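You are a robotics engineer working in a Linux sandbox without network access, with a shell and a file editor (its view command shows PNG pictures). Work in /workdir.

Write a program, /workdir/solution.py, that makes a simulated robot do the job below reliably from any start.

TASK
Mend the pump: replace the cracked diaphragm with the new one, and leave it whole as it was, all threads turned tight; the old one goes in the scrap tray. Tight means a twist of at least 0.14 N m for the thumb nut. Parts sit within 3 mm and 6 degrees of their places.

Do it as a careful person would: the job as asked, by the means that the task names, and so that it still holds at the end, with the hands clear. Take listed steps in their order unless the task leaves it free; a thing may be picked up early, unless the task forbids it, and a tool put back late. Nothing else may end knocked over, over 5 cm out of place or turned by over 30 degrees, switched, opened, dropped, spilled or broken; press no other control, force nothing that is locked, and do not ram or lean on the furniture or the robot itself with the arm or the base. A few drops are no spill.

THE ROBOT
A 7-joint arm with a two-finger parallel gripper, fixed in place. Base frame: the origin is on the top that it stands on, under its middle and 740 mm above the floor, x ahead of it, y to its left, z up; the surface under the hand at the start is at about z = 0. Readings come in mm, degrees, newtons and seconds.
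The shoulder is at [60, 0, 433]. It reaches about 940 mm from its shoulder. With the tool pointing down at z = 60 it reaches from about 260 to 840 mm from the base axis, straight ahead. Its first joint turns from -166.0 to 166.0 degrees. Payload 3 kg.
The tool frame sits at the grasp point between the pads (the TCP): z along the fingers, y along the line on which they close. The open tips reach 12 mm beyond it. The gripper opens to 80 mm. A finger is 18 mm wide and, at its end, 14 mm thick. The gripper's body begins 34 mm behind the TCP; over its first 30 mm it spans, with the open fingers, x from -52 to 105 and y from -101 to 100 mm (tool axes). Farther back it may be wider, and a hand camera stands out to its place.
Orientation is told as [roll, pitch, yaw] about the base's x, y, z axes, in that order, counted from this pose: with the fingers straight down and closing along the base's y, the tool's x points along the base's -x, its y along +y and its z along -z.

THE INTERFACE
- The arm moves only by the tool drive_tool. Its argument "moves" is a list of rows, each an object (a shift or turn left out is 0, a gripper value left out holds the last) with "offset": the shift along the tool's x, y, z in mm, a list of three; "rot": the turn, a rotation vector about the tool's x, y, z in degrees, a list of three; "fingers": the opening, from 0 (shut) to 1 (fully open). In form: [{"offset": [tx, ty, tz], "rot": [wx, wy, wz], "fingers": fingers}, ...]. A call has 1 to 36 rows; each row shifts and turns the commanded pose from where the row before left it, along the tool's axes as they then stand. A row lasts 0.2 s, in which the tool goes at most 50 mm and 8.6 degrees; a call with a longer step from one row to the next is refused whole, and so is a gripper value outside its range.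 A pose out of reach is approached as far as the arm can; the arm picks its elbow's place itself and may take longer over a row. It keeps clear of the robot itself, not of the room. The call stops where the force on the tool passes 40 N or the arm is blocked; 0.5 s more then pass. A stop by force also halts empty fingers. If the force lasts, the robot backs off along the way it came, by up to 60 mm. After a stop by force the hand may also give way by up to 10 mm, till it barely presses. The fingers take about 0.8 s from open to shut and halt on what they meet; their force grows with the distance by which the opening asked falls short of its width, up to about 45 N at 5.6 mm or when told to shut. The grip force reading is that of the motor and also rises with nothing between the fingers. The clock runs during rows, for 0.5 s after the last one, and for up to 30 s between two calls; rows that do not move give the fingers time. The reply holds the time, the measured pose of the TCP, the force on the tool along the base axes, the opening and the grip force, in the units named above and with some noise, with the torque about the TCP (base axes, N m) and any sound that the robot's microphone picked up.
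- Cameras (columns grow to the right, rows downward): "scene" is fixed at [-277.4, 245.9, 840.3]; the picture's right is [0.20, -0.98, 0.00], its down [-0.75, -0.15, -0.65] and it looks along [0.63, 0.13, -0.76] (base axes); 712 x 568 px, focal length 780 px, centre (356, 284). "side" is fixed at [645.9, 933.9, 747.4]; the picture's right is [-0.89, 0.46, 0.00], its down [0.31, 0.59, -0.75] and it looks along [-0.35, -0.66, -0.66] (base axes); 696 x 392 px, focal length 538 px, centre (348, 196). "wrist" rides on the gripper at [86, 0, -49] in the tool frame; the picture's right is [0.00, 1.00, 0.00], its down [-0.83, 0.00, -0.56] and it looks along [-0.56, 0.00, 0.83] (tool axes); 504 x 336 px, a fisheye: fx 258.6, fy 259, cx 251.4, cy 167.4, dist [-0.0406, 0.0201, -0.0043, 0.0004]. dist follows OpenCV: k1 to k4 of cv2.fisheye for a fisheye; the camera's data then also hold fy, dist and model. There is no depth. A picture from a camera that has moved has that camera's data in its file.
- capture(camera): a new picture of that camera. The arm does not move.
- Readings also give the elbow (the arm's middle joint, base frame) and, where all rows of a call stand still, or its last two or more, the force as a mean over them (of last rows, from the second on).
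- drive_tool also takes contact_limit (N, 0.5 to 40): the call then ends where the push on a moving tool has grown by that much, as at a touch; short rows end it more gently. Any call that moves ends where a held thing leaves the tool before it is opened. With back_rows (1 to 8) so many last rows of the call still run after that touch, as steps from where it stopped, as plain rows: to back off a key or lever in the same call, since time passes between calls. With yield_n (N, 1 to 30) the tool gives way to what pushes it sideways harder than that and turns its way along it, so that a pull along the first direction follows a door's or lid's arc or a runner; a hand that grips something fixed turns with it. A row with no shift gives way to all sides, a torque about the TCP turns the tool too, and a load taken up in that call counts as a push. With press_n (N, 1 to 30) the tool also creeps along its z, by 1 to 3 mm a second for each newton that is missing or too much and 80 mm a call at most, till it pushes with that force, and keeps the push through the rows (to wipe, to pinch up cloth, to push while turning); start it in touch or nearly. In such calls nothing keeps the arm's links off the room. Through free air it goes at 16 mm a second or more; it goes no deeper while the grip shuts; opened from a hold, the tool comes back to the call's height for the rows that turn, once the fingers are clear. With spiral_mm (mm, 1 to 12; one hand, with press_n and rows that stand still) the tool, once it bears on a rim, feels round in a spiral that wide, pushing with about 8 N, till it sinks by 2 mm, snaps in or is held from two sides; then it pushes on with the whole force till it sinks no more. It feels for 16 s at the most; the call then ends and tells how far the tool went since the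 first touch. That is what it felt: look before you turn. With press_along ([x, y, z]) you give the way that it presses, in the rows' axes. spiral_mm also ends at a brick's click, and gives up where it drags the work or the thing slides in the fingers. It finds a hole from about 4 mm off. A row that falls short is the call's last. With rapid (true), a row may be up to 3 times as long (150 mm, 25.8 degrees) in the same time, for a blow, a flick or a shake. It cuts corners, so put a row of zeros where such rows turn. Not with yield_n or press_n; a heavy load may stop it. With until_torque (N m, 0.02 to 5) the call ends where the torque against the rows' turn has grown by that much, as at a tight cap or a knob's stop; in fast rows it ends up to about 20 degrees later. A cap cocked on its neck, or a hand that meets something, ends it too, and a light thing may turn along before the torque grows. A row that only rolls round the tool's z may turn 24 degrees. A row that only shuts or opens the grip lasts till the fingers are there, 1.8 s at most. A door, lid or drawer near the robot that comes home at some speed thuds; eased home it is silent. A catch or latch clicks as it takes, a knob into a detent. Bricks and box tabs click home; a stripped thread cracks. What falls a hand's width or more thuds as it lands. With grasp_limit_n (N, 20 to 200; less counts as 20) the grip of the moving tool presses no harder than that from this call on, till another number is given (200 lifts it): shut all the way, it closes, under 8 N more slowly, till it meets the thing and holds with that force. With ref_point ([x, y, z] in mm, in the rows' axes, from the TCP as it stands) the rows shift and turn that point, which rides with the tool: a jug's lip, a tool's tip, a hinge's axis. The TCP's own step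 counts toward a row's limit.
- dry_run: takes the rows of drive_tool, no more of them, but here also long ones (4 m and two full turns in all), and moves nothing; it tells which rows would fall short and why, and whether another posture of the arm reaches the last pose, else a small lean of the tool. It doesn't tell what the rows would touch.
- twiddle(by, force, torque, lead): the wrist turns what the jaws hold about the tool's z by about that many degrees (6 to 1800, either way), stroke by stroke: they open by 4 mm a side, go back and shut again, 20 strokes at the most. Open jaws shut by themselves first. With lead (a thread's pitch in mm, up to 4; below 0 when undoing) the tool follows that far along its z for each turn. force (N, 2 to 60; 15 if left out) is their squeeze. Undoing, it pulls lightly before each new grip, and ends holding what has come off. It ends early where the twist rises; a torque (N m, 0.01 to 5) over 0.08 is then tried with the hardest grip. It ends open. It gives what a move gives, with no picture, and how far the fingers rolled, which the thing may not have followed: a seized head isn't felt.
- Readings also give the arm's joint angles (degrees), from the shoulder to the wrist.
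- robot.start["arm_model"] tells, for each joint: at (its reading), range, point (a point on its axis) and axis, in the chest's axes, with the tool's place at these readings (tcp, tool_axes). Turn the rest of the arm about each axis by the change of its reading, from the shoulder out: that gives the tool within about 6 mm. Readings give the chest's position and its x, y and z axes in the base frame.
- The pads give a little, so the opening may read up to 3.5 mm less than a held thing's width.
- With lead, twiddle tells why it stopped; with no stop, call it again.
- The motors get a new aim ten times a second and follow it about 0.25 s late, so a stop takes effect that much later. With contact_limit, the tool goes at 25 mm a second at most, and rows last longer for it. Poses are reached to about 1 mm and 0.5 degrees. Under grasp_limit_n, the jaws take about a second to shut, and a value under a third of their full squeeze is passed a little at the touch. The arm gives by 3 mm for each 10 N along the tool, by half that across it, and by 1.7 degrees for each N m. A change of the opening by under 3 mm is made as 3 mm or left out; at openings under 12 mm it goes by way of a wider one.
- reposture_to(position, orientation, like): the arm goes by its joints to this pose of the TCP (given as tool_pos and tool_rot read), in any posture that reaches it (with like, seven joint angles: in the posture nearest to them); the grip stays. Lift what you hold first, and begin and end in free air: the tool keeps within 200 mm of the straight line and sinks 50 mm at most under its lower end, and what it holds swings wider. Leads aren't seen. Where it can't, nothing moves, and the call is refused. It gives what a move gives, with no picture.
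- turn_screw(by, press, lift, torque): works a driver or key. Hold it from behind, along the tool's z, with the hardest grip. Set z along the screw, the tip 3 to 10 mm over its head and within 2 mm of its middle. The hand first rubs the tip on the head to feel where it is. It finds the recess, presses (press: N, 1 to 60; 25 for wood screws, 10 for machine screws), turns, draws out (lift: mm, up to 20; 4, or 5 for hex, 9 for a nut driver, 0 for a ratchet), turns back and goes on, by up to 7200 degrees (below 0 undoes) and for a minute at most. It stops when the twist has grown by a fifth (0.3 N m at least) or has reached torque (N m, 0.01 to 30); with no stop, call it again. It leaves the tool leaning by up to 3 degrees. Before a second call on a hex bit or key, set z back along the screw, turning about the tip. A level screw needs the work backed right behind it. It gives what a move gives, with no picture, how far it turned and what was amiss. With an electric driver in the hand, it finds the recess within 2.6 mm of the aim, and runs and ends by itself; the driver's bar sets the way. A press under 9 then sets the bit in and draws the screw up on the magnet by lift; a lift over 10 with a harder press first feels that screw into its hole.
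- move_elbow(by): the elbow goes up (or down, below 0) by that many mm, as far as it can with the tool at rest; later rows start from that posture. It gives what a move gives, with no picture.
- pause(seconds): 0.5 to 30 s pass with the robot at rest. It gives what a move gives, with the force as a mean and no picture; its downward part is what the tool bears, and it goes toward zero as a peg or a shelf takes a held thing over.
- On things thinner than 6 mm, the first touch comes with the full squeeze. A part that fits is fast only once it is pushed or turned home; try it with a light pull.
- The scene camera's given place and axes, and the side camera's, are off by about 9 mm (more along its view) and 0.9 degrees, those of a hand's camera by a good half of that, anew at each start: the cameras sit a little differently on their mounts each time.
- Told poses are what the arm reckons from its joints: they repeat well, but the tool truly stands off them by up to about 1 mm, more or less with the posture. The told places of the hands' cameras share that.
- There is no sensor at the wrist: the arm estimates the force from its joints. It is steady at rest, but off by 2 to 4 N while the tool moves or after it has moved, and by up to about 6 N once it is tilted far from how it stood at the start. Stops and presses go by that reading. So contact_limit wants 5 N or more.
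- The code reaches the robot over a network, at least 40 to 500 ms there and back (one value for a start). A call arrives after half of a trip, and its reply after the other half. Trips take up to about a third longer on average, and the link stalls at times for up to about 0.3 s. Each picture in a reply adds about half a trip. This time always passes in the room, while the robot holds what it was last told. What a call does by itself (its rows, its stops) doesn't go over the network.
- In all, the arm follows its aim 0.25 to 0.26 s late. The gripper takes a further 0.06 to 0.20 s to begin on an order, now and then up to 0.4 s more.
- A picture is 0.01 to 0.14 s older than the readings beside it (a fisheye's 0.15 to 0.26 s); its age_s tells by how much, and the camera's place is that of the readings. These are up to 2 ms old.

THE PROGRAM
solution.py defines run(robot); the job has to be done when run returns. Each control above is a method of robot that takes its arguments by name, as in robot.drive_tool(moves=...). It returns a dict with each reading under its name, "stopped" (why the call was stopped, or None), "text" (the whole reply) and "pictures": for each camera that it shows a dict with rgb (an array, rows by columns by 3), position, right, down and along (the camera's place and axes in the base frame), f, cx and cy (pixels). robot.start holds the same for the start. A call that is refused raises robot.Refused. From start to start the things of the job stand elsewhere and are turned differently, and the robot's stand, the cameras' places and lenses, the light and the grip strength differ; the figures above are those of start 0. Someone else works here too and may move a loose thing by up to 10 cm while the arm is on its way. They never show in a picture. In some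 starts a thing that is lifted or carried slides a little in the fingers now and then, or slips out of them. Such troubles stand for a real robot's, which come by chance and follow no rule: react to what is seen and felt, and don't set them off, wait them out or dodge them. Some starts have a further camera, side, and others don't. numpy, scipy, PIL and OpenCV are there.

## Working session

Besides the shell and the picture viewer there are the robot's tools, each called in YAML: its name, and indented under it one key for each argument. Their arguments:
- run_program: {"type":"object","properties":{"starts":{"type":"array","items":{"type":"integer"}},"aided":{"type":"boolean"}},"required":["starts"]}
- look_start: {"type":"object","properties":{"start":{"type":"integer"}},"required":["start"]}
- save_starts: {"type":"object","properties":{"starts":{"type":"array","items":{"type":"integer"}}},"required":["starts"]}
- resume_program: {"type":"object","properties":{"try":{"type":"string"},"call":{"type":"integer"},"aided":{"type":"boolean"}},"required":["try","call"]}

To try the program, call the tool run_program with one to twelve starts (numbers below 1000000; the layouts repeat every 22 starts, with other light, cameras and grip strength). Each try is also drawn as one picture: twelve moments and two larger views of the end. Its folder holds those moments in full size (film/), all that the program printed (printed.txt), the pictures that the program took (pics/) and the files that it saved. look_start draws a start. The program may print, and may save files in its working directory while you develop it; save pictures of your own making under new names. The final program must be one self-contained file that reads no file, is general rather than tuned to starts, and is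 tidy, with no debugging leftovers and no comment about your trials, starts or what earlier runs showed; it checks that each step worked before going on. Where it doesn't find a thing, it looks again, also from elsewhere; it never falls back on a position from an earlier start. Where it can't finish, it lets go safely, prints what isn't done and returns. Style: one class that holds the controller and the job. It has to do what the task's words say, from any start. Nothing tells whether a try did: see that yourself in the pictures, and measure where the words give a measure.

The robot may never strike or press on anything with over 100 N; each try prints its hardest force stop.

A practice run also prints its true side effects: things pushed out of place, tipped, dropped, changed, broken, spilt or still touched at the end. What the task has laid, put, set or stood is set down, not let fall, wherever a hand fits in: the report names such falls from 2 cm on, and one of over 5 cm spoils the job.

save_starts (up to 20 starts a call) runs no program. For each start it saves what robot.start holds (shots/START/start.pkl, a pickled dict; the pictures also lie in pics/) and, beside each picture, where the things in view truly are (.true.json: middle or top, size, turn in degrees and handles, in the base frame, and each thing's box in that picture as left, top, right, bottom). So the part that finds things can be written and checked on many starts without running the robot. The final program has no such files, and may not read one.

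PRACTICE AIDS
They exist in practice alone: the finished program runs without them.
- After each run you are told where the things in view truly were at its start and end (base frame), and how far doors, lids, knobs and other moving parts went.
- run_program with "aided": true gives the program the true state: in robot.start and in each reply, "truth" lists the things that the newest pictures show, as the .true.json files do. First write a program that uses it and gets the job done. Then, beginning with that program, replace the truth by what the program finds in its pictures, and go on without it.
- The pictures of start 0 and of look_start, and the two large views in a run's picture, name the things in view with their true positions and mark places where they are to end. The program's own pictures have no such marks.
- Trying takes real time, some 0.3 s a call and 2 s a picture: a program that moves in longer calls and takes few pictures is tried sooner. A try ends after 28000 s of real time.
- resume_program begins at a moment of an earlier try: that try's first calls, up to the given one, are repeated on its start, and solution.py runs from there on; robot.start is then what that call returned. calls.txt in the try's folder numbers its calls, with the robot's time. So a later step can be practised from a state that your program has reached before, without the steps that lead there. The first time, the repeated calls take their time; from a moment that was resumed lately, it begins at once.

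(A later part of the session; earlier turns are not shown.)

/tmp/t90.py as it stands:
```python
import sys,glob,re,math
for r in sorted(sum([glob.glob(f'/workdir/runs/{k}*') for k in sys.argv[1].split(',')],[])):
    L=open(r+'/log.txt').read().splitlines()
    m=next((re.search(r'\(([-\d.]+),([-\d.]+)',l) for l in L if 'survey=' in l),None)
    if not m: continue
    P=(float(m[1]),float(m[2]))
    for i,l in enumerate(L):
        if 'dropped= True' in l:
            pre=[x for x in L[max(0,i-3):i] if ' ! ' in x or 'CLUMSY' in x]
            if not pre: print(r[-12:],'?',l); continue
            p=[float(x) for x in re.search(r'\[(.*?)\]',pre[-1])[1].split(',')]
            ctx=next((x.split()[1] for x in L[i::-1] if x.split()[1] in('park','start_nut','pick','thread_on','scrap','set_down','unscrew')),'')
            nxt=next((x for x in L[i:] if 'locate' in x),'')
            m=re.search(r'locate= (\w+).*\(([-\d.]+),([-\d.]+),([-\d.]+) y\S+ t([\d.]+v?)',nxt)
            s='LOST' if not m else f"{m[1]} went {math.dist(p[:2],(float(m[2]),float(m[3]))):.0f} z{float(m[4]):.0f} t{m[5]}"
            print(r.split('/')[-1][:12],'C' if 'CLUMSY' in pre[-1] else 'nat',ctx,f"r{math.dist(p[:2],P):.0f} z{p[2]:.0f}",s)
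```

run_program:
  starts: [880111,880112,880113,880114,880115,880116,880117,880118,880119,880121,880128,880129]
  aided: true

```text
start 880111: the program ran to its end; ended at 390 s after 145 calls; force stops 1, the hardest at 40 N; side effects: none; picture: runs/058_start880111/film.png
truly, at the start (base frame, mm): new diaphragm middle [337.0, 339.0, 6.0], turned 178.0 degrees; valve plate middle [230.0, 406.0, 100.0], turned 45.0 degrees; pump head middle [230.0, 406.0, 121.0], turned 45.0 degrees; thumb nut middle [209.0, 428.0, 131.0], turned 45.0 degrees; thumb nut middle [226.0, 361.0, 131.0], turned 45.0 degrees; thumb nut middle [275.0, 410.0, 131.0], turned 45.0 degrees; cracked diaphragm middle [230.0, 406.0, 86.0], turned 45.0 degrees; scrap top [414.0, 647.0, 4.0], turned 48.0 degrees; leaflet middle [89.0, 525.0, 133.0], turned 44.0 degrees
truly, at the end (base frame, mm): new diaphragm middle [337.0, 339.0, 6.0], turned 178.0 degrees; valve plate middle [230.0, 406.0, 100.0], turned 45.0 degrees; pump head middle [230.0, 406.0, 121.0], turned 45.0 degrees; thumb nut middle [209.0, 428.0, 131.0], turned 10.0 degrees; thumb nut middle [226.0, 361.0, 131.0], turned -1.0 degrees; thumb nut middle [275.0, 410.0, 131.0], turned 45.0 degrees; cracked diaphragm middle [230.0, 406.0, 86.0], turned 45.0 degrees; scrap top [414.0, 647.0, 4.0], turned 48.0 degrees; leaflet middle [89.0, 525.0, 133.0], turned 44.0 degrees; scrap tray middle [414.0, 647.0, 14.0], turned 48.0 degrees
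The thumb nut slipped from the fingers.
OK

start 880112: the program ran to its end; ended at 385 s after 147 calls; force stops 1, the hardest at 40 N; side effects: none; picture: runs/058_start880112/film.png
truly, at the start (base frame, mm): new diaphragm middle [699.0, 495.0, 6.0], turned 20.0 degrees; valve plate middle [477.0, 301.0, 100.0], turned -135.0 degrees; seal ring middle [470.0, 308.0, 107.0], turned -135.0 degrees; pump head middle [477.0, 301.0, 121.0], turned -135.0 degrees; thumb nut middle [499.0, 279.0, 131.0], turned -135.0 degrees; thumb nut middle [481.0, 346.0, 131.0], turned -135.0 degrees; thumb nut middle [432.0, 297.0, 131.0], turned -135.0 degrees; cracked diaphragm middle [477.0, 301.0, 86.0], turned -135.0 degrees; scrap top [293.0, 60.0, 4.0], turned -132.0 degrees
truly, at the end (base frame, mm): new diaphragm middle [699.0, 495.0, 6.0], turned 20.0 degrees; valve plate middle [477.0, 301.0, 100.0], turned -135.0 degrees; seal ring middle [470.0, 308.0, 107.0], turned -135.0 degrees; pump head middle [477.0, 301.0, 121.0], turned -135.0 degrees; thumb nut middle [499.0, 279.0, 131.0], turned -146.0 degrees; thumb nut middle [481.0, 346.0, 131.0], turned 180.0 degrees; thumb nut middle [432.0, 297.0, 131.0], turned -135.0 degrees; cracked diaphragm middle [477.0, 301.0, 86.0], turned -135.0 degrees; scrap top [293.0, 60.0, 4.0], turned -132.0 degrees; leaflet middle [625.0, 107.0, 133.0], turned -133.0 degrees; scrap tray middle [293.0, 60.0, 14.0], turned -132.0 degrees
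OK

start 880113: the program ran to its end; ended at 292 s after 139 calls; force stops 0; side effects: dp nut0 on the floor; picture: runs/058_start880113/film.png
truly, at the start (base frame, mm): new diaphragm middle [366.0, 209.0, 6.0], turned 28.0 degrees; valve plate middle [477.0, 301.0, 100.0], turned -135.0 degrees; seal ring middle [470.0, 307.0, 107.0], turned -135.0 degrees; pump head middle [477.0, 301.0, 121.0], turned -135.0 degrees; thumb nut middle [499.0, 279.0, 131.0], turned -135.0 degrees; thumb nut middle [481.0, 346.0, 131.0], turned -135.0 degrees; thumb nut middle [432.0, 297.0, 131.0], turned -135.0 degrees; cracked diaphragm middle [477.0, 301.0, 86.0], turned -135.0 degrees; scrap top [293.0, 60.0, 4.0], turned -132.0 degrees; leaflet middle [704.0, 138.0, 133.0], turned -143.0 degrees; scrap tray middle [293.0, 60.0, 14.0], turned -132.0 degrees
truly, at the end (base frame, mm): new diaphragm middle [366.0, 209.0, 6.0], turned 28.0 degrees; valve plate middle [478.0, 301.0, 100.0], turned -136.0 degrees; seal ring middle [471.0, 307.0, 107.0], turned -136.0 degrees; pump head middle [477.0, 300.0, 121.0], turned -136.0 degrees; thumb nut middle [-25.0, 1124.0, -728.0], turned -113.0 degrees; thumb nut middle [319.0, 344.0, 10.0], turned 39.0 degrees; thumb nut middle [432.0, 297.0, 131.0], turned -135.0 degrees; cracked diaphragm middle [477.0, 301.0, 86.0], turned -135.0 degrees; scrap top [293.0, 60.0, 4.0], turned -132.0 degrees
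The thumb nut slipped from the fingers.
The thumb nut slipped from the fingers.
The thumb nut slipped from the fingers.
The thumb nut slipped from the fingers.
Stopped the thumb nut is not to be found

start 880114: the program ran to its end; ended at 326 s after 118 calls; force stops 0; side effects: none; picture: runs/058_start880114/film.png
truly, at the start (base frame, mm): new diaphragm middle [271.0, 24.0, 6.0], turned 52.0 degrees; valve plate middle [301.0, 265.0, 100.0], turned 45.0 degrees; seal ring middle [308.0, 258.0, 107.0], turned 45.0 degrees; pump head middle [301.0, 265.0, 121.0], turned 45.0 degrees; thumb nut middle [279.0, 286.0, 131.0], turned 45.0 degrees; thumb nut middle [297.0, 220.0, 131.0], turned 45.0 degrees; thumb nut middle [346.0, 269.0, 131.0], turned 45.0 degrees; cracked diaphragm middle [301.0, 265.0, 86.0], turned 45.0 degrees; scrap top [484.0, 506.0, 4.0], turned 48.0 degrees; leaflet middle [175.0, 505.0, 133.0], turned 55.0 degrees
truly, at the end (base frame, mm): new diaphragm middle [271.0, 24.0, 6.0], turned 52.0 degrees; valve plate middle [301.0, 265.0, 100.0], turned 45.0 degrees; seal ring middle [308.0, 258.0, 107.0], turned 45.0 degrees; pump head middle [301.0, 265.0, 121.0], turned 45.0 degrees; thumb nut middle [308.0, 308.0, 19.0], turned -15.0 degrees; thumb nut middle [529.0, 376.0, 13.0], turned -119.0 degrees; thumb nut middle [346.0, 269.0, 131.0], turned 45.0 degrees; cracked diaphragm middle [301.0, 265.0, 86.0], turned 45.0 degrees; scrap top [484.0, 506.0, 4.0], turned 48.0 degrees; leaflet middle [175.0, 505.0, 133.0], turned 55.0 degrees
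The thumb nut slipped from the fingers.
The thumb nut slipped from the fingers.
Stopped the thumb nut lies where the hand cannot take it

start 880115: the program ran to its end; ended at 771 s after 321 calls; force stops 0; side effects: none; picture: runs/058_start880115/film.png
truly, at the start (base frame, mm): new diaphragm middle [264.0, 51.0, 6.0], turned 179.0 degrees; valve plate middle [500.0, 25.0, 100.0], turned 0.0 degrees; seal ring middle [500.0, 15.0, 107.0], turned 0.0 degrees; pump head middle [500.0, 25.0, 121.0], turned 0.0 degrees; thumb nut middle [500.0, 55.0, 131.0], turned 0.0 degrees; thumb nut middle [465.0, -5.0, 131.0], turned 0.0 degrees; thumb nut middle [535.0, -5.0, 131.0], turned 0.0 degrees; cracked diaphragm middle [500.0, 25.0, 86.0], turned 0.0 degrees; scrap top [800.0, 65.0, 4.0], turned 3.0 degrees
truly, at the end (base frame, mm): new diaphragm middle [264.0, 51.0, 6.0], turned 179.0 degrees; valve plate middle [500.0, 24.0, 100.0], turned 0.0 degrees; seal ring middle [500.0, 15.0, 107.0], turned 0.0 degrees; pump head middle [500.0, 24.0, 121.0], turned 0.0 degrees; thumb nut middle [500.0, 55.0, 131.0], turned 35.0 degrees; thumb nut middle [465.0, -5.0, 131.0], turned -45.0 degrees; thumb nut middle [535.0, -5.0, 131.0], turned 0.0 degrees; cracked diaphragm middle [500.0, 24.0, 86.0], turned 0.0 degrees; scrap top [800.0, 65.0, 4.0], turned 3.0 degrees; leaflet middle [458.0, 295.0, 133.0], turned -9.0 degrees; scrap tray middle [800.0, 65.0, 14.0], turned 3.0 degrees
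The thumb nut slipped from the fingers.
The thumb nut slipped from the fingers.
The thumb nut slipped from the fingers.
The thumb nut slipped from the fingers.
The thumb nut slipped from the fingers.
OK

start 880116: the program ran to its end; ended at 683 s after 325 calls; force stops 0; side effects: none; picture: runs/058_start880116/film.png
truly, at the start (base frame, mm): new diaphragm middle [436.0, 197.0, 6.0], turned -125.0 degrees; valve plate middle [350.0, 125.0, 100.0], turned 0.0 degrees; seal ring middle [350.0, 115.0, 107.0], turned 0.0 degrees; pump head middle [350.0, 125.0, 121.0], turned 0.0 degrees; thumb nut middle [350.0, 155.0, 131.0], turned 0.0 degrees; thumb nut middle [315.0, 95.0, 131.0], turned 0.0 degrees; thumb nut middle [385.0, 95.0, 131.0], turned 0.0 degrees; cracked diaphragm middle [350.0, 125.0, 86.0], turned 0.0 degrees; scrap top [650.0, 165.0, 4.0], turned 3.0 degrees; leaflet middle [363.0, 445.0, 133.0], turned 4.0 degrees
truly, at the end (base frame, mm): new diaphragm middle [435.0, 197.0, 6.0], turned -125.0 degrees; valve plate middle [350.0, 125.0, 100.0], turned 0.0 degrees; pump head middle [350.0, 125.0, 121.0], turned 0.0 degrees; thumb nut middle [350.0, 155.0, 131.0], turned -34.0 degrees; thumb nut middle [315.0, 95.0, 131.0], turned -57.0 degrees; thumb nut middle [385.0, 95.0, 131.0], turned 0.0 degrees; cracked diaphragm middle [350.0, 125.0, 86.0], turned 0.0 degrees; scrap top [650.0, 165.0, 4.0], turned 3.0 degrees; leaflet middle [363.0, 445.0, 133.0], turned 4.0 degrees; scrap tray middle [650.0, 165.0, 14.0], turned 3.0 degrees
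The thumb nut slipped from the fingers.
The thumb nut slipped from the fingers.
The thumb nut slipped from the fingers.
The thumb nut slipped from the fingers.
The thumb nut slipped from the fingers.
OK

start 880117: the program ran to its end; ended at 975 s after 1063 calls; force stops 0; side effects: none; picture: runs/058_start880117/film.png
truly, at the start (base frame, mm): new diaphragm middle [496.0, 461.0, 6.0], turned 139.0 degrees; valve plate middle [406.0, 371.0, 100.0], turned -135.0 degrees; pump head middle [406.0, 371.0, 121.0], turned -135.0 degrees; thumb nut middle [428.0, 350.0, 131.0], turned -135.0 degrees; thumb nut middle [410.0, 417.0, 131.0], turned -135.0 degrees; thumb nut middle [361.0, 368.0, 131.0], turned -135.0 degrees; cracked diaphragm middle [406.0, 371.0, 86.0], turned -135.0 degrees; scrap top [223.0, 131.0, 4.0], turned -132.0 degrees
truly, at the end (base frame, mm): new diaphragm middle [496.0, 461.0, 6.0], turned 139.0 degrees; valve plate middle [406.0, 371.0, 100.0], turned -135.0 degrees; pump head middle [406.0, 371.0, 121.0], turned -135.0 degrees; thumb nut middle [428.0, 350.0, 131.0], turned -173.0 degrees; thumb nut middle [410.0, 417.0, 131.0], turned -179.0 degrees; thumb nut middle [361.0, 368.0, 131.0], turned -135.0 degrees; cracked diaphragm middle [406.0, 371.0, 86.0], turned -135.0 degrees; scrap top [223.0, 131.0, 4.0], turned -132.0 degrees; leaflet middle [646.0, 217.0, 133.0], turned -118.0 degrees; scrap tray middle [223.0, 131.0, 14.0], turned -132.0 degrees
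The thumb nut slipped from the fingers.
The thumb nut slipped from the fingers.
The thumb nut slipped from the fingers.
The thumb nut slipped from the fingers.
The thumb nut slipped from the fingers.
The thumb nut slipped from the fingers.
OK

start 880118: the program ran to its end; ended at 677 s after 300 calls; force stops 0; side effects: none; picture: runs/058_start880118/film.png
truly, at the start (base frame, mm): new diaphragm middle [394.0, 364.0, 6.0], turned 79.0 degrees; valve plate middle [336.0, 442.0, 100.0], turned -135.0 degrees; pump head middle [336.0, 442.0, 121.0], turned -135.0 degrees; thumb nut middle [357.0, 421.0, 131.0], turned -135.0 degrees; thumb nut middle [339.0, 488.0, 131.0], turned -135.0 degrees; thumb nut middle [290.0, 439.0, 131.0], turned -135.0 degrees; cracked diaphragm middle [336.0, 442.0, 86.0], turned -135.0 degrees; scrap top [152.0, 201.0, 4.0], turned -132.0 degrees
truly, at the end (base frame, mm): new diaphragm middle [394.0, 364.0, 6.0], turned 79.0 degrees; valve plate middle [336.0, 442.0, 100.0], turned -135.0 degrees; pump head middle [336.0, 442.0, 121.0], turned -135.0 degrees; thumb nut middle [357.0, 421.0, 131.0], turned 175.0 degrees; thumb nut middle [339.0, 488.0, 131.0], turned -133.0 degrees; thumb nut middle [290.0, 439.0, 131.0], turned -135.0 degrees; cracked diaphragm middle [336.0, 442.0, 86.0], turned -135.0 degrees; scrap top [152.0, 201.0, 4.0], turned -132.0 degrees; leaflet middle [563.0, 216.0, 133.0], turned -133.0 degrees; scrap tray middle [152.0, 201.0, 14.0], turned -132.0 degrees
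The thumb nut slipped from the fingers.
The thumb nut slipped from the fingers.
The thumb nut slipped from the fingers.
The thumb nut slipped from the fingers.
The thumb nut slipped from the fingers.
OK

start 880119: the program ran to its end; ended at 520 s after 222 calls; force stops 0; side effects: none; picture: runs/058_start880119/film.png
truly, at the start (base frame, mm): new diaphragm middle [263.0, -61.0, 6.0], turned -20.0 degrees; valve plate middle [500.0, 25.0, 100.0], turned 0.0 degrees; seal ring middle [500.0, 15.0, 107.0], turned 0.0 degrees; pump head middle [500.0, 25.0, 121.0], turned 0.0 degrees; thumb nut middle [500.0, 55.0, 131.0], turned 0.0 degrees; thumb nut middle [465.0, -5.0, 131.0], turned 0.0 degrees; thumb nut middle [535.0, -5.0, 131.0], turned 0.0 degrees; cracked diaphragm middle [500.0, 25.0, 86.0], turned 0.0 degrees; scrap top [800.0, 65.0, 4.0], turned 3.0 degrees; leaflet middle [551.0, 316.0, 133.0], turned 4.0 degrees
truly, at the end (base frame, mm): new diaphragm middle [263.0, -61.0, 6.0], turned -20.0 degrees; valve plate middle [500.0, 24.0, 100.0], turned 0.0 degrees; seal ring middle [500.0, 15.0, 107.0], turned 0.0 degrees; pump head middle [500.0, 24.0, 121.0], turned 1.0 degrees; thumb nut middle [500.0, 55.0, 131.0], turned 53.0 degrees; thumb nut middle [465.0, -5.0, 131.0], turned -59.0 degrees; thumb nut middle [535.0, -5.0, 131.0], turned 0.0 degrees; cracked diaphragm middle [500.0, 24.0, 86.0], turned 0.0 degrees; scrap top [800.0, 65.0, 4.0], turned 3.0 degrees; leaflet middle [551.0, 316.0, 133.0], turned 4.0 degrees; scrap tray middle [800.0, 65.0, 14.0], turned 3.0 degrees
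The thumb nut slipped from the fingers.
The thumb nut slipped from the fingers.
The thumb nut slipped from the fingers.
OK

start 880121: the program ran to its end; ended at 373 s after 149 calls; force stops 0; side effects: dp nut1 on the floor; picture: runs/058_start880121/film.png
truly, at the start (base frame, mm): new diaphragm middle [506.0, 488.0, 6.0], turned 116.0 degrees; valve plate middle [477.0, 301.0, 100.0], turned -135.0 degrees; seal ring middle [470.0, 307.0, 107.0], turned -135.0 degrees; pump head middle [477.0, 301.0, 121.0], turned -135.0 degrees; thumb nut middle [499.0, 279.0, 131.0], turned -135.0 degrees; thumb nut middle [481.0, 346.0, 131.0], turned -135.0 degrees; thumb nut middle [432.0, 297.0, 131.0], turned -135.0 degrees; cracked diaphragm middle [477.0, 301.0, 86.0], turned -135.0 degrees; scrap top [293.0, 60.0, 4.0], turned -132.0 degrees; leaflet middle [715.0, 140.0, 133.0], turned -118.0 degrees; scrap tray middle [293.0, 60.0, 14.0], turned -132.0 degrees
truly, at the end (base frame, mm): new diaphragm middle [506.0, 488.0, 6.0], turned 116.0 degrees; valve plate middle [477.0, 300.0, 100.0], turned -135.0 degrees; seal ring middle [470.0, 307.0, 107.0], turned -135.0 degrees; pump head middle [477.0, 300.0, 121.0], turned -135.0 degrees; thumb nut middle [499.0, 279.0, 131.0], turned 167.0 degrees; thumb nut middle [-115.0, 1684.0, -730.0], turned 1.0 degrees; thumb nut middle [432.0, 297.0, 131.0], turned -135.0 degrees; cracked diaphragm middle [477.0, 301.0, 86.0], turned -135.0 degrees; scrap top [293.0, 60.0, 4.0], turned -132.0 degrees; scrap tray middle [293.0, 60.0, 14.0], turned -132.0 degrees; leaflet middle [715.0, 140.0, 133.0], turned -118.0 degrees
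The thumb nut slipped from the fingers.
The thumb nut slipped from the fingers.
Stopped the thumb nut is not to be found

start 880128: the program ran to its end; ended at 459 s after 161 calls; force stops 0; side effects: none; picture: runs/058_start880128/film.png
truly, at the start (base frame, mm): new diaphragm middle [362.0, 259.0, 6.0], turned 116.0 degrees; valve plate middle [230.0, 336.0, 100.0], turned 45.0 degrees; pump head middle [230.0, 336.0, 121.0], turned 45.0 degrees; thumb nut middle [209.0, 357.0, 131.0], turned 45.0 degrees; thumb nut middle [226.0, 290.0, 131.0], turned 45.0 degrees; thumb nut middle [275.0, 339.0, 131.0], turned 45.0 degrees; cracked diaphragm middle [230.0, 336.0, 86.0], turned 45.0 degrees; scrap top [414.0, 576.0, 4.0], turned 48.0 degrees; scrap tray middle [414.0, 576.0, 14.0], turned 48.0 degrees; leaflet middle [62.0, 575.0, 133.0], turned 54.0 degrees
truly, at the end (base frame, mm): new diaphragm middle [362.0, 259.0, 6.0], turned 116.0 degrees; valve plate middle [230.0, 336.0, 100.0], turned 45.0 degrees; pump head middle [230.0, 336.0, 121.0], turned 45.0 degrees; thumb nut middle [209.0, 357.0, 131.0], turned -9.0 degrees; thumb nut middle [226.0, 290.0, 131.0], turned 20.0 degrees; thumb nut middle [275.0, 339.0, 131.0], turned 45.0 degrees; cracked diaphragm middle [230.0, 336.0, 86.0], turned 45.0 degrees; scrap top [414.0, 576.0, 4.0], turned 48.0 degrees; leaflet middle [62.0, 575.0, 133.0], turned 54.0 degrees; scrap tray middle [414.0, 576.0, 14.0], turned 48.0 degrees
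The thumb nut slipped from the fingers.
OK

start 880129: the program ran to its end; ended at 696 s after 349 calls; force stops 0; side effects: none; picture: runs/058_start880129/film.png
truly, at the start (base frame, mm): new diaphragm middle [301.0, 222.0, 6.0], turned 71.0 degrees; valve plate middle [350.0, 125.0, 100.0], turned 0.0 degrees; pump head middle [350.0, 125.0, 121.0], turned 0.0 degrees; thumb nut middle [350.0, 155.0, 131.0], turned 0.0 degrees; thumb nut middle [315.0, 95.0, 131.0], turned 0.0 degrees; thumb nut middle [385.0, 95.0, 131.0], turned 0.0 degrees; cracked diaphragm middle [350.0, 125.0, 86.0], turned 0.0 degrees; scrap top [650.0, 165.0, 4.0], turned 3.0 degrees; leaflet middle [340.0, 441.0, 133.0], turned 5.0 degrees
truly, at the end (base frame, mm): new diaphragm middle [301.0, 222.0, 6.0], turned 71.0 degrees; valve plate middle [350.0, 124.0, 100.0], turned 0.0 degrees; seal ring middle [350.0, 115.0, 107.0], turned 0.0 degrees; pump head middle [350.0, 125.0, 121.0], turned 0.0 degrees; thumb nut middle [507.0, 58.0, 13.0], turned -40.0 degrees; thumb nut middle [491.0, 121.0, 13.0], turned -160.0 degrees; thumb nut middle [385.0, 95.0, 131.0], turned 0.0 degrees; cracked diaphragm middle [350.0, 124.0, 86.0], turned 0.0 degrees; scrap top [685.0, 171.0, 4.0], turned 3.0 degrees; scrap tray middle [685.0, 171.0, 14.0], turned 3.0 degrees
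The thumb nut slipped from the fingers.
The thumb nut slipped from the fingers.
The thumb nut slipped from the fingers.
Stopped a thumb nut does not catch on its stud
```

```bash
cd /workdir; python3 /tmp/t90.py 058 | sed 's/058_start//; s/thumb went //' | sort -t z -k2,2n | paste - - - | expand -t 46; grep -hE "passed|blocked|SHORT|LEANT" runs/058_*/log.txt | cut -c1-140; cut -c1-130 runs/058_start880129/log.txt | tail -50
```

```text
880 nat pick r171 z44 38 z12 t90.0            880 C set_down r165 z56 54 z26 t0.0v          880 C set_down r177 z57 1 z0 t0.0
880 C set_down r164 z62 99 z12 t90.0          880 C set_down r158 z63 83 z4 t47.0           880 C set_down r169 z68 44 z26 t0.0v
880 C park r167 z75 187 z5 t68.0              880 C park r206 z75 52 z0 t0.0                880 C park r166 z76 11 z12 t90.0
880 C park r178 z76 37 z0 t0.0                880 C park r201 z76 34 z0 t0.0                880 C park r178 z86 26 z0 t0.0
880 C start_nut r190 z96 38 z0 t0.0           880 C park r159 z98 59 z26 t0.0v              880 C park r140 z100 40 z0 t0.0
880 C start_nut r148 z115 35 z26 t0.0v        880 C park r161 z118 12 z12 t90.0             880 C park r116 z120 54 z5 t68.0
880 C park r120 z125 116 z1 t19.3             880 C park r144 z125 87 z26 t0.0v             880 C park r91 z155 44 z6 t0.0
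880 C start_nut r97 z155 46 z0 t0.0           880 C start_nut r79 z156 19 z0 t0.0           880 C park r79 z165 LOST
880 C start_nut r40 z167 59 z5 t68.0          880 C start_nut r40 z167 LOST                 880 C park r70 z171 62 z123 t0.0
880 C start_nut r49 z171 22 z0 t0.0           880 C start_nut r55 z171 123 z5 t68.0         880 C start_nut r67 z171 27 z0 t0.0
880 C start_nut r41 z172 27 z0 t0.0           880 C park r72 z177 58 z132 t16.1             880 C park r83 z178 153 z0 t0.0
880 C start_nut r36 z178 156 z5 t68.0         880 C start_nut r40 z178 43 z132 t0.0         880 C start_nut r41 z178 32 z0 t0.0
880 C park r49 z179 220 z5 t68.0                                                            
378  ! [227.7, 361.2, 146.2] 29 w 24.1 q -51 -9 row 12: F passed its limit at 40 N (the readings are from af
374  ! [480.6, 346.3, 146.7] 100 w 23.7 q 14 -50 row 8: F passed its limit at 40 N (the readings are from aft
181    LEANT [327.2, 332.1, 125.2] heard: thud
246    LEANT [509.0, 376.4, 165.0] heard: thud, thud
247    LEANT [508.9, 376.4, 165.0] heard: thud
293   LEANT [287.5, 293.2, 171.6] heard: thud
247   LEANT [532.9, 50.6, 170.8] heard: thud
390   LEANT [500.2, 54.6, 166.6] heard: thud
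104    LEANT [430.1, 157.7, 154.7] heard: thud
322     LEANT [510.9, 83.3, 62.5] heard: thud
683  ! [332.1, 100.7, 248.4] 173 w 39.6 q -119 -188 SHORT
252   LEANT [456.8, 456.6, 154.8] heard: thud
278   LEANT [446.8, 425.6, 171.1] heard: thud
346     ! [343.5, 220.3, 61.5] -8 w 23.8 q 24 -129 SHORT
346     ! [342.3, 220.0, 73.0] -7 w 23.8 q 25 -128 SHORT
347     ! [340.6, 219.6, 82.8] -7 w 23.8 q 26 -128 SHORT
348      ! [339.8, 219.1, 93.2] -7 w 23.8 q 27 -128 SHORT
349      ! [338.7, 218.9, 102.8] -8 w 23.8 q 28 -128 SHORT
350      ! [338.2, 223.5, 109.8] -8 w 23.8 q 28 -127 SHORT
351     ! [336.9, 222.2, 120.6] -7 w 23.8 q 29 -127 SHORT
623   ! [221.5, 299.4, 93.8] 52 w 36.8 q -42 -115 SHORT
625   ! [221.6, 298.9, 93.3] 52 w 36.8 q -42 -114 SHORT
630    ! [385.7, 375.6, 366.8] 52 w 36.8 q 50 -168 SHORT
639   ! [229.8, 316.2, 157.7] 52 w 36.8 q -18 15 SHORT
242   LEANT [368.3, 462.1, 178.3] heard: thud
103    LEANT [426.5, -22.1, 178.2] heard: thud
330   LEANT [435.2, -29.9, 155.8] heard: thud
359    LEANT [503.2, -34.4, 178.7] heard: thud
197    LEANT [351.2, 175.3, 86.2] heard: thud
318   LEANT [480.4, 346.5, 167.2] heard: thud, thud, thud, thud
319   LEANT [480.5, 346.3, 167.2] heard: thud
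211    LEANT [365.7, 383.5, 100.4] heard: thud
107    LEANT [468.4, 136.6, 125.0] heard: thud, thud
201    LEANT [527.5, 128.7, 75.8] heard: thud
633   LEANT [358.5, 149.4, 177.6] heard: thud, thud
506  locate= thumb #71#72 (575.7,154.9,0.0 y7.0 t0.0)
506  pick thumb #71#72
506   best_grip= thumb (575.7,156.9,25.6 y90.0 t24.0v) 36 
520   ! [576.9, 163.0, 42.7] 90 w 37.0 q -29 -62 row 5: F changed by 
522  pick= False wNone
526  recognise= #74#75 thumb 0.63(575.2,154.2,1.6 y6.5 t0.0) 
526  locate= thumb #74#75 (575.2,154.2,1.6 y7.5 t0.0)
526  pick thumb #74#75
526   best_grip= thumb (575.7,152.2,27.1 y-75.0 t24.0v) 36 
541   ! [578.7, 146.7, 42.9] -75 w 37.0 q -30 29 row 5: F changed by 
543  pick= False wNone
547  recognise= #77#78 thumb 0.61(575.5,154.4,1.6 y8.1 t0.0) 
547  locate= thumb #77#78 (575.5,154.4,1.6 y7.1 t0.0)
547  pick thumb #77#78
547   best_grip= thumb (576.5,152.7,27.1 y-240.0 t24.0v) 36 
564   ! [580.7, 147.2, 42.6] 120 w 37.0 q 0 -145 row 5: F changed by 
566  pick= False wNone
570  recognise= #80#81 thumb 0.68(575.6,154.1,1.6 y-8.4 t0.0) 
570  locate= thumb #80#81 (575.6,154.1,1.6 y6.6 t0.0)
570  pick thumb #80#81
570   best_grip= thumb (575.0,156.0,27.1 y-75.0 t24.0v) 36 
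589  start_nut 90
589   park
589    measure_grip= True #83 (5.2,-0.5,30.0 y-80.4 t28.3v) w23.6
601    set_down (507.2,48.4,28.9 y-262.5 t28.3v) 0
605     measure_grip= True #85 (10.2,-0.9,25.2 y-81.1 t24.8v) w23.6
609     ! [507.3, 47.9, 28.1] 97 w 23.6 q 34 -108 row 7: F changed by 
613  start_nut= False 
615  locate= thumb #86 (507.5,50.5,0.0 y-181.0 t0.0)
615  pick thumb #86
615   best_grip= thumb (507.5,50.5,26.0 y45.0 t0.0v) 36 
627  start_nut 90
633   LEANT [358.5, 149.4, 177.6] heard: thud, thud
635   CLUMSY thumb nut [358.5, 149.4, 177.6]
636   dropped= True 
636  start_nut= False 
645  recognise= #88#89 thumb 0.87(489.4,234.6,5.3 y-165.3 t68.0) 
645  unwind
661  recognise= #90#91 thumb 0.90(489.8,233.8,5.3 y-165.2 t68.0) 
661  locate= thumb #90#91 (489.8,233.8,5.3 y-165.2 t68.0)
661  pick thumb #90#91
661   best_grip= thumb (484.3,254.6,17.8 y-255.2 t24.0v) 37 
674  start_nut 90
674   park
674    measure_grip= True #93 (14.9,-0.4,19.8 y-90.4 t134.0) w23.6
681    set_down (505.4,60.8,26.2 y-262.7 t150.0) 0
684     measure_grip= True #95 (14.1,-0.4,19.4 y-90.4 t133.3) w23.6
688     ! [506.1, 60.5, 26.5] 97 w 23.6 q 37 -101 row 7: F changed by 
693  start_nut= False 
693 withdraw
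```

```bash
cd /workdir; cut -c1-120 runs/058_start880129/log.txt | sed -n '1,200p' | grep -vE "pull_test|measure_grip|F changed" | tail -95 | head -62; python3 dev/sh.py 058_start880129 '[60,64,68,71,73,76]' 1.1 3
```

```text
268  pick= False wNone
272  recognise= #28#29 thumb 0.63(575.8,154.9,0.0 y-51.9 t0.0) 
272  locate= thumb #28#29 (575.8,154.9,0.0 y-63.9 t0.0)
272  pick thumb #28#29
272   best_grip= thumb (575.8,154.9,26.0 y-75.0 t0.0v) 36 
287  pick= False wNone
291  recognise= #31#32 thumb 0.65(575.9,154.4,0.0 y-47.7 t0.0) 
291  locate= thumb #31#32 (575.9,154.4,0.0 y-63.7 t0.0)
291  pick thumb #31#32
291   best_grip= thumb (575.9,154.4,26.0 y-240.0 t0.0v) 37 
307  pick= False wNone
311  recognise= #34#35 thumb 0.67(575.7,154.8,0.0 y-69.5 t0.0) 
311  locate= thumb #34#35 (575.7,154.8,0.0 y-63.5 t0.0)
311  pick thumb #34#35
311   best_grip= thumb (575.5,155.8,25.9 y-255.0 t12.0v) 36 
326  pick= False wNone
330  recognise= #37#38 thumb 0.66(575.8,154.9,0.0 y-75.6 t0.0) 
330  locate= thumb #37#38 (575.8,154.9,0.0 y-63.6 t0.0)
330  pick thumb #37#38
330   best_grip= thumb (576.0,153.9,25.9 y-255.0 t12.0v) 36 
345  pick= False wNone
349  recognise= #40#41 thumb 0.63(575.6,155.0,0.0 y-74.7 t0.0) 
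349  locate= thumb #40#41 (575.6,155.0,0.0 y-63.7 t0.0)
349  pick thumb #40#41
349   best_grip= thumb (575.9,156.0,25.9 y75.0 t12.0v) 36 
363  pick= False wNone
367  recognise= #43#44 thumb 0.61(575.6,154.8,0.0 y-74.9 t0.0) 
367  locate= thumb #43#44 (575.6,154.8,0.0 y-63.9 t0.0)
367  pick thumb #43#44
367   best_grip= thumb (575.3,153.8,25.9 y75.0 t12.0v) 36 
382  pick= False wNone
387  recognise= #46#47 thumb 0.57(576.0,155.0,0.0 y-52.2 t0.0) 
394  recognise= #48#49 thumb 0.41(720.4,130.4,12.3 y-44.1 t90.0) 
410  recognise= #53#54 thumb 0.77(575.5,154.4,0.0 y-54.9 t0.0) 
410  locate= thumb #53#54 (575.5,154.4,0.0 y-63.9 t0.0)
410  pick thumb #53#54
410   best_grip= thumb (576.0,153.5,25.9 y-60.0 t12.0v) 37 
415   unwind
430  pick= False wNone
435  recognise= #56#57 thumb 0.63(575.9,154.2,0.0 y-52.3 t0.0) 
435  locate= thumb #56#57 (575.9,154.2,0.0 y-64.3 t0.0)
435  pick thumb #56#57
435   best_grip= thumb (575.3,155.1,25.9 y-60.0 t12.0v) 37 
450  pick= False wNone
454  recognise= #59#60 thumb 0.59(575.8,154.3,0.0 y-51.7 t0.0) 
461  recognise= #61#62 thumb 0.65(570.5,154.0,1.5 y7.3 t39.2) 
468  recognise= #63#64 thumb 0.56(582.7,159.0,1.4 y5.4 t18.8) 
483  recognise= #68#69 thumb 0.77(575.6,154.3,0.0 y-9.9 t0.0) 
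483  locate= thumb #68#69 (575.6,154.3,0.0 y7.1 t0.0)
483  pick thumb #68#69
483   best_grip= thumb (575.6,152.3,25.6 y90.0 t24.0v) 36 
488   unwind
501  pick= False wNone
506  recognise= #71#72 thumb 0.64(575.7,154.9,0.0 y-9.0 t0.0) 
506  locate= thumb #71#72 (575.7,154.9,0.0 y7.0 t0.0)
506  pick thumb #71#72
506   best_grip= thumb (575.7,156.9,25.6 y90.0 t24.0v) 36 
522  pick= False wNone
526  recognise= #74#75 thumb 0.63(575.2,154.2,1.6 y6.5 t0.0) 
526  locate= thumb #74#75 (575.2,154.2,1.6 y7.5 t0.0)
526  pick thumb #74#75
526   best_grip= thumb (575.7,152.2,27.1 y-75.0 t24.0v) 36 
```

```bash
cd /workdir; awk '$1>=300 && $1<=680' runs/058_start880117/log.txt | grep -vE "pull_test|F changed" | cut -c1-130 | head -70
```

```text
306    set_down (348.5,221.9,24.5 y82.5 t12.3v) 0
310     CLUMSY thumb nut [349.1, 221.8, 56.0]
311     dropped= True 
311    set_down= False 
311  start_nut= False 
314  recognise= #31#32 thumb 0.98(336.4,274.6,26.1 y-172.2 t0.0v) 
320  recognise= #33#34 thumb 1.00(336.5,274.5,26.1 y-189.1 t0.0v) 
320  locate= thumb #33#34 (336.5,274.5,26.1 y-206.1 t0.0v)
320  pick thumb #33#34
320   best_grip= thumb (337.7,272.9,16.1 y-234.1 t24.0v) 37 
334  start_nut 90
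334   park
334    measure_grip= True #36 (-6.3,0.6,-8.3 y-25.9 t23.8) w23.8
343    set_down (337.4,221.4,19.2 y-7.3 t134.0) 0
346     ! [343.5, 220.3, 61.5] -8 w 23.8 q 24 -129 SHORT
346     ! [342.3, 220.0, 73.0] -7 w 23.8 q 25 -128 SHORT
347     ! [340.6, 219.6, 82.8] -7 w 23.8 q 26 -128 SHORT
347     unwind
348      ! [339.8, 219.1, 93.2] -7 w 23.8 q 27 -128 SHORT
349      ! [338.7, 218.9, 102.8] -8 w 23.8 q 28 -128 SHORT
350      ! [338.2, 223.5, 109.8] -8 w 23.8 q 28 -127 SHORT
351     ! [336.9, 222.2, 120.6] -7 w 23.8 q 29 -127 SHORT
351    set_down= False 
351    measure_grip= True #38 (-5.6,0.5,-7.7 y-26.1 t23.1) w23.8
351    NO 20 (227.8,309.2,19.4 y61.9 t134.0) would fall short: row 2, 3, 4, 5, 6, 7, 8 (row 2: joint 5, 6 at its end (1 is at the 
351    NO 60 (456.5,541.8,19.4 y8.6 t134.0) would fall short: row 2, 3, 4, 5, 6, 7, 8 (row 2: joint 5, 6 at its end (1 is at the s
351    NO 100 (198.7,331.2,19.4 y-200.9 t134.0) would fall short: row 2, 3, 4, 5, 6, 7, 8, 9, 10 (row 2: joint 5, 6 at its end (1 
351    NO 140 (356.6,539.7,19.4 y-162.9 t134.0) would fall short: row 2, 3, 4, 5, 6, 7, 8, 9, 10, 11 (row 2: joint 5, 6 at its end
351    NO 180 (260.4,296.2,20.9 y-212.4 t143.2) would fall short: row 2, 3, 4, 5, 6, 7, 8, 9, 10 (row 2: joint 5, 6 at its end (1 
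351    NO 220 (236.3,325.9,20.9 y-206.8 t143.2) would fall short: row 2, 3, 4, 5, 6, 7, 8, 9, 10 (row 2: joint 5, 6 at its end (1 
351    NO 260 (278.4,319.7,20.9 y-124.2 t143.2) would fall short: row 2, 3, 4, 5, 6, 7, 8, 9, 10, 11, 12 (row 2: joint 5, 6 at its
351    NO 300 (193.9,326.0,20.9 y-246.0 t143.2) would fall short: row 2, 3, 4, 5, 6, 7, 8, 9 (row 2: joint 5, 6 at its end (1 is a
351    NO 340 (388.3,560.4,20.9 y59.9 t143.2) would fall short: row 2, 3, 4, 5, 6, 7, 8 (row 2: joint 5, 6 at its end (1 is at the
351    NO 380 (371.1,571.5,20.9 y-29.2 t143.2) would fall short: row 2, 3, 4, 5, 6, 7, 8 (row 2: joint 5, 6 at its end (1 is at th
351    NO 420 (238.3,288.2,22.1 y58.4 t18.4v) would fall short: row 1, 2, 3, 4, 5, 6, 7 (row 1: joint 5, 6 at its end (1 is at the
351    NO 460 (455.8,540.4,22.1 y-260.7 t18.4v) would fall short: row 1, 2, 3, 4, 5, 6, 7, 8 (row 1: joint 5, 6 at its end (1 is a
351    NO 500 (447.0,555.5,22.1 y-259.3 t18.4v) would fall short: row 1, 2, 3, 4, 5, 6, 7, 8 (row 1: joint 5, 6 at its end (1 is a
351    NO 540 (218.9,358.9,22.1 y66.2 t18.4v) would fall short: row 1, 2, 3, 4, 5, 6, 7 (row 1: joint 5, 6 at its end (1 is at the
351    NO 580 (507.5,539.8,22.1 y50.4 t18.4v) would fall short: row 1, 2, 3, 4, 5, 6, 7, 8 (row 1: joint 5, 6 at its end (1 is at 
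351    NO 620 (385.1,566.0,22.1 y14.7 t18.4v) would fall short: row 1, 2, 3, 4, 5, 6, 7, 8 (row 1: joint 5, 6 at its end (1 is at 
351    NO 660 (250.8,439.2,22.1 y-247.7 t18.4v) would fall short: row 1, 2, 3, 4, 5, 6, 7, 8, 9 (row 1: joint 5, 6 at its end (1 i
602    set_down (242.4,313.6,21.0 y-31.1 t0.0v) 0
604     measure_grip= True #40 (-5.8,-0.0,-8.0 y-25.9 t23.1) w23.8
612  start_nut= False 
615  recognise= #41#42 thumb 0.97(234.0,315.3,26.1 y-187.7 t0.0v) 
615  locate= thumb #41#42 (234.0,315.3,26.1 y-10.7 t0.0v)
615  pick thumb #41#42
615   best_grip= thumb (232.7,313.7,16.1 y52.3 t24.0v) 37 
623   ! [221.5, 299.4, 93.8] 52 w 36.8 q -42 -115 SHORT
625   ! [221.6, 298.9, 93.3] 52 w 36.8 q -42 -114 SHORT
625   unwind
630    ! [385.7, 375.6, 366.8] 52 w 36.8 q 50 -168 SHORT
639   ! [229.8, 316.2, 157.7] 52 w 36.8 q -18 15 SHORT
639  pick= False w23.8
642  recognise= #43#44 thumb 1.00(233.9,314.6,26.1 y-0.2 t0.0v) 
642  locate= thumb #43#44 (233.9,314.6,26.1 y9.8 t0.0v)
642  pick thumb #43#44
642   best_grip= thumb (235.9,314.2,16.1 y-192.2 t24.0v) 36 
657  start_nut 90
657   park
657    measure_grip= True #46 (-7.1,0.6,-8.2 y-200.6 t23.1) w23.6
667    set_down (337.0,221.5,19.7 y-7.1 t132.0) 0
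671     measure_grip= True #48 (-5.9,0.4,-7.9 y-200.5 t22.4) w23.6
679  start_nut= False 
```

View /workdir/v/m.png

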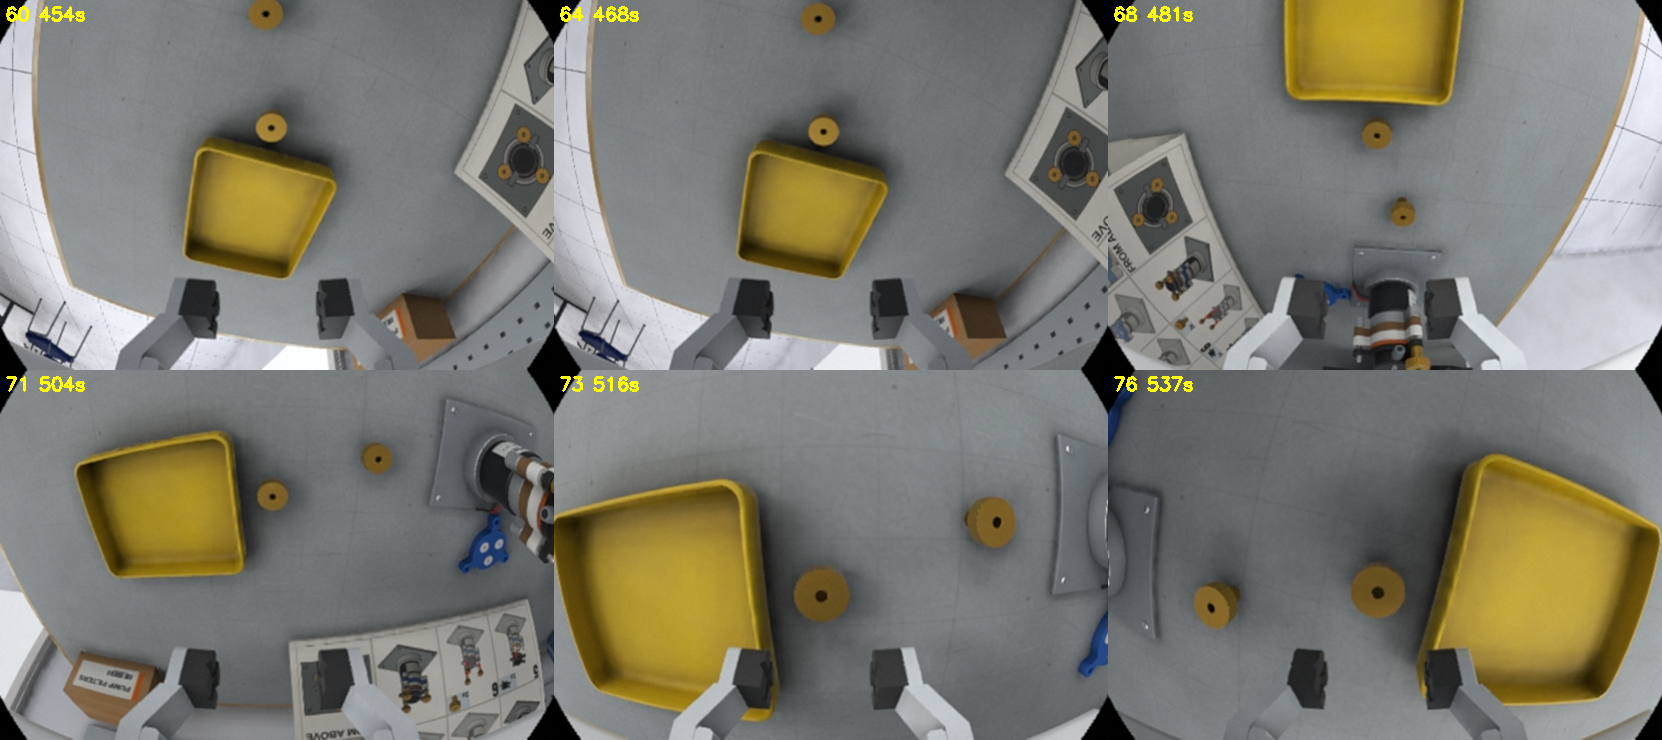

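```bash
cd /workdir; awk '$1>=225 && $1<=310' runs/058_start880129/log.txt | cut -c1-130
```

```text
227  recognise= #18#19 thumb 0.72(585.0,164.1,12.3 y-64.2 t90.0) 
232  recognise= #20#21 thumb 0.57(572.8,167.9,5.3 y-250.0 t68.0) 
250  recognise= #25#26 thumb 0.74(575.8,154.5,0.0 y2.6 t0.0) 
250  locate= thumb #25#26 (575.8,154.5,0.0 y-64.4 t0.0)
250  pick thumb #25#26
250   best_grip= thumb (575.8,154.5,26.0 y90.0 t0.0v) 37 
254   unwind
266   ! [576.9, 154.1, 40.5] 90 w 37.0 q -1 -75 row 5: F changed by 
268  pick= False wNone
272  recognise= #28#29 thumb 0.63(575.8,154.9,0.0 y-51.9 t0.0) 
272  locate= thumb #28#29 (575.8,154.9,0.0 y-63.9 t0.0)
272  pick thumb #28#29
272   best_grip= thumb (575.8,154.9,26.0 y-75.0 t0.0v) 36 
285   ! [574.3, 154.0, 40.3] -75 w 37.0 q -16 64 row 5: F changed by 
287  pick= False wNone
291  recognise= #31#32 thumb 0.65(575.9,154.4,0.0 y-47.7 t0.0) 
291  locate= thumb #31#32 (575.9,154.4,0.0 y-63.7 t0.0)
291  pick thumb #31#32
291   best_grip= thumb (575.9,154.4,26.0 y-240.0 t0.0v) 37 
305   ! [575.5, 154.8, 40.4] 120 w 37.0 q 2 -99 row 5: F changed by 
307  pick= False wNone
```

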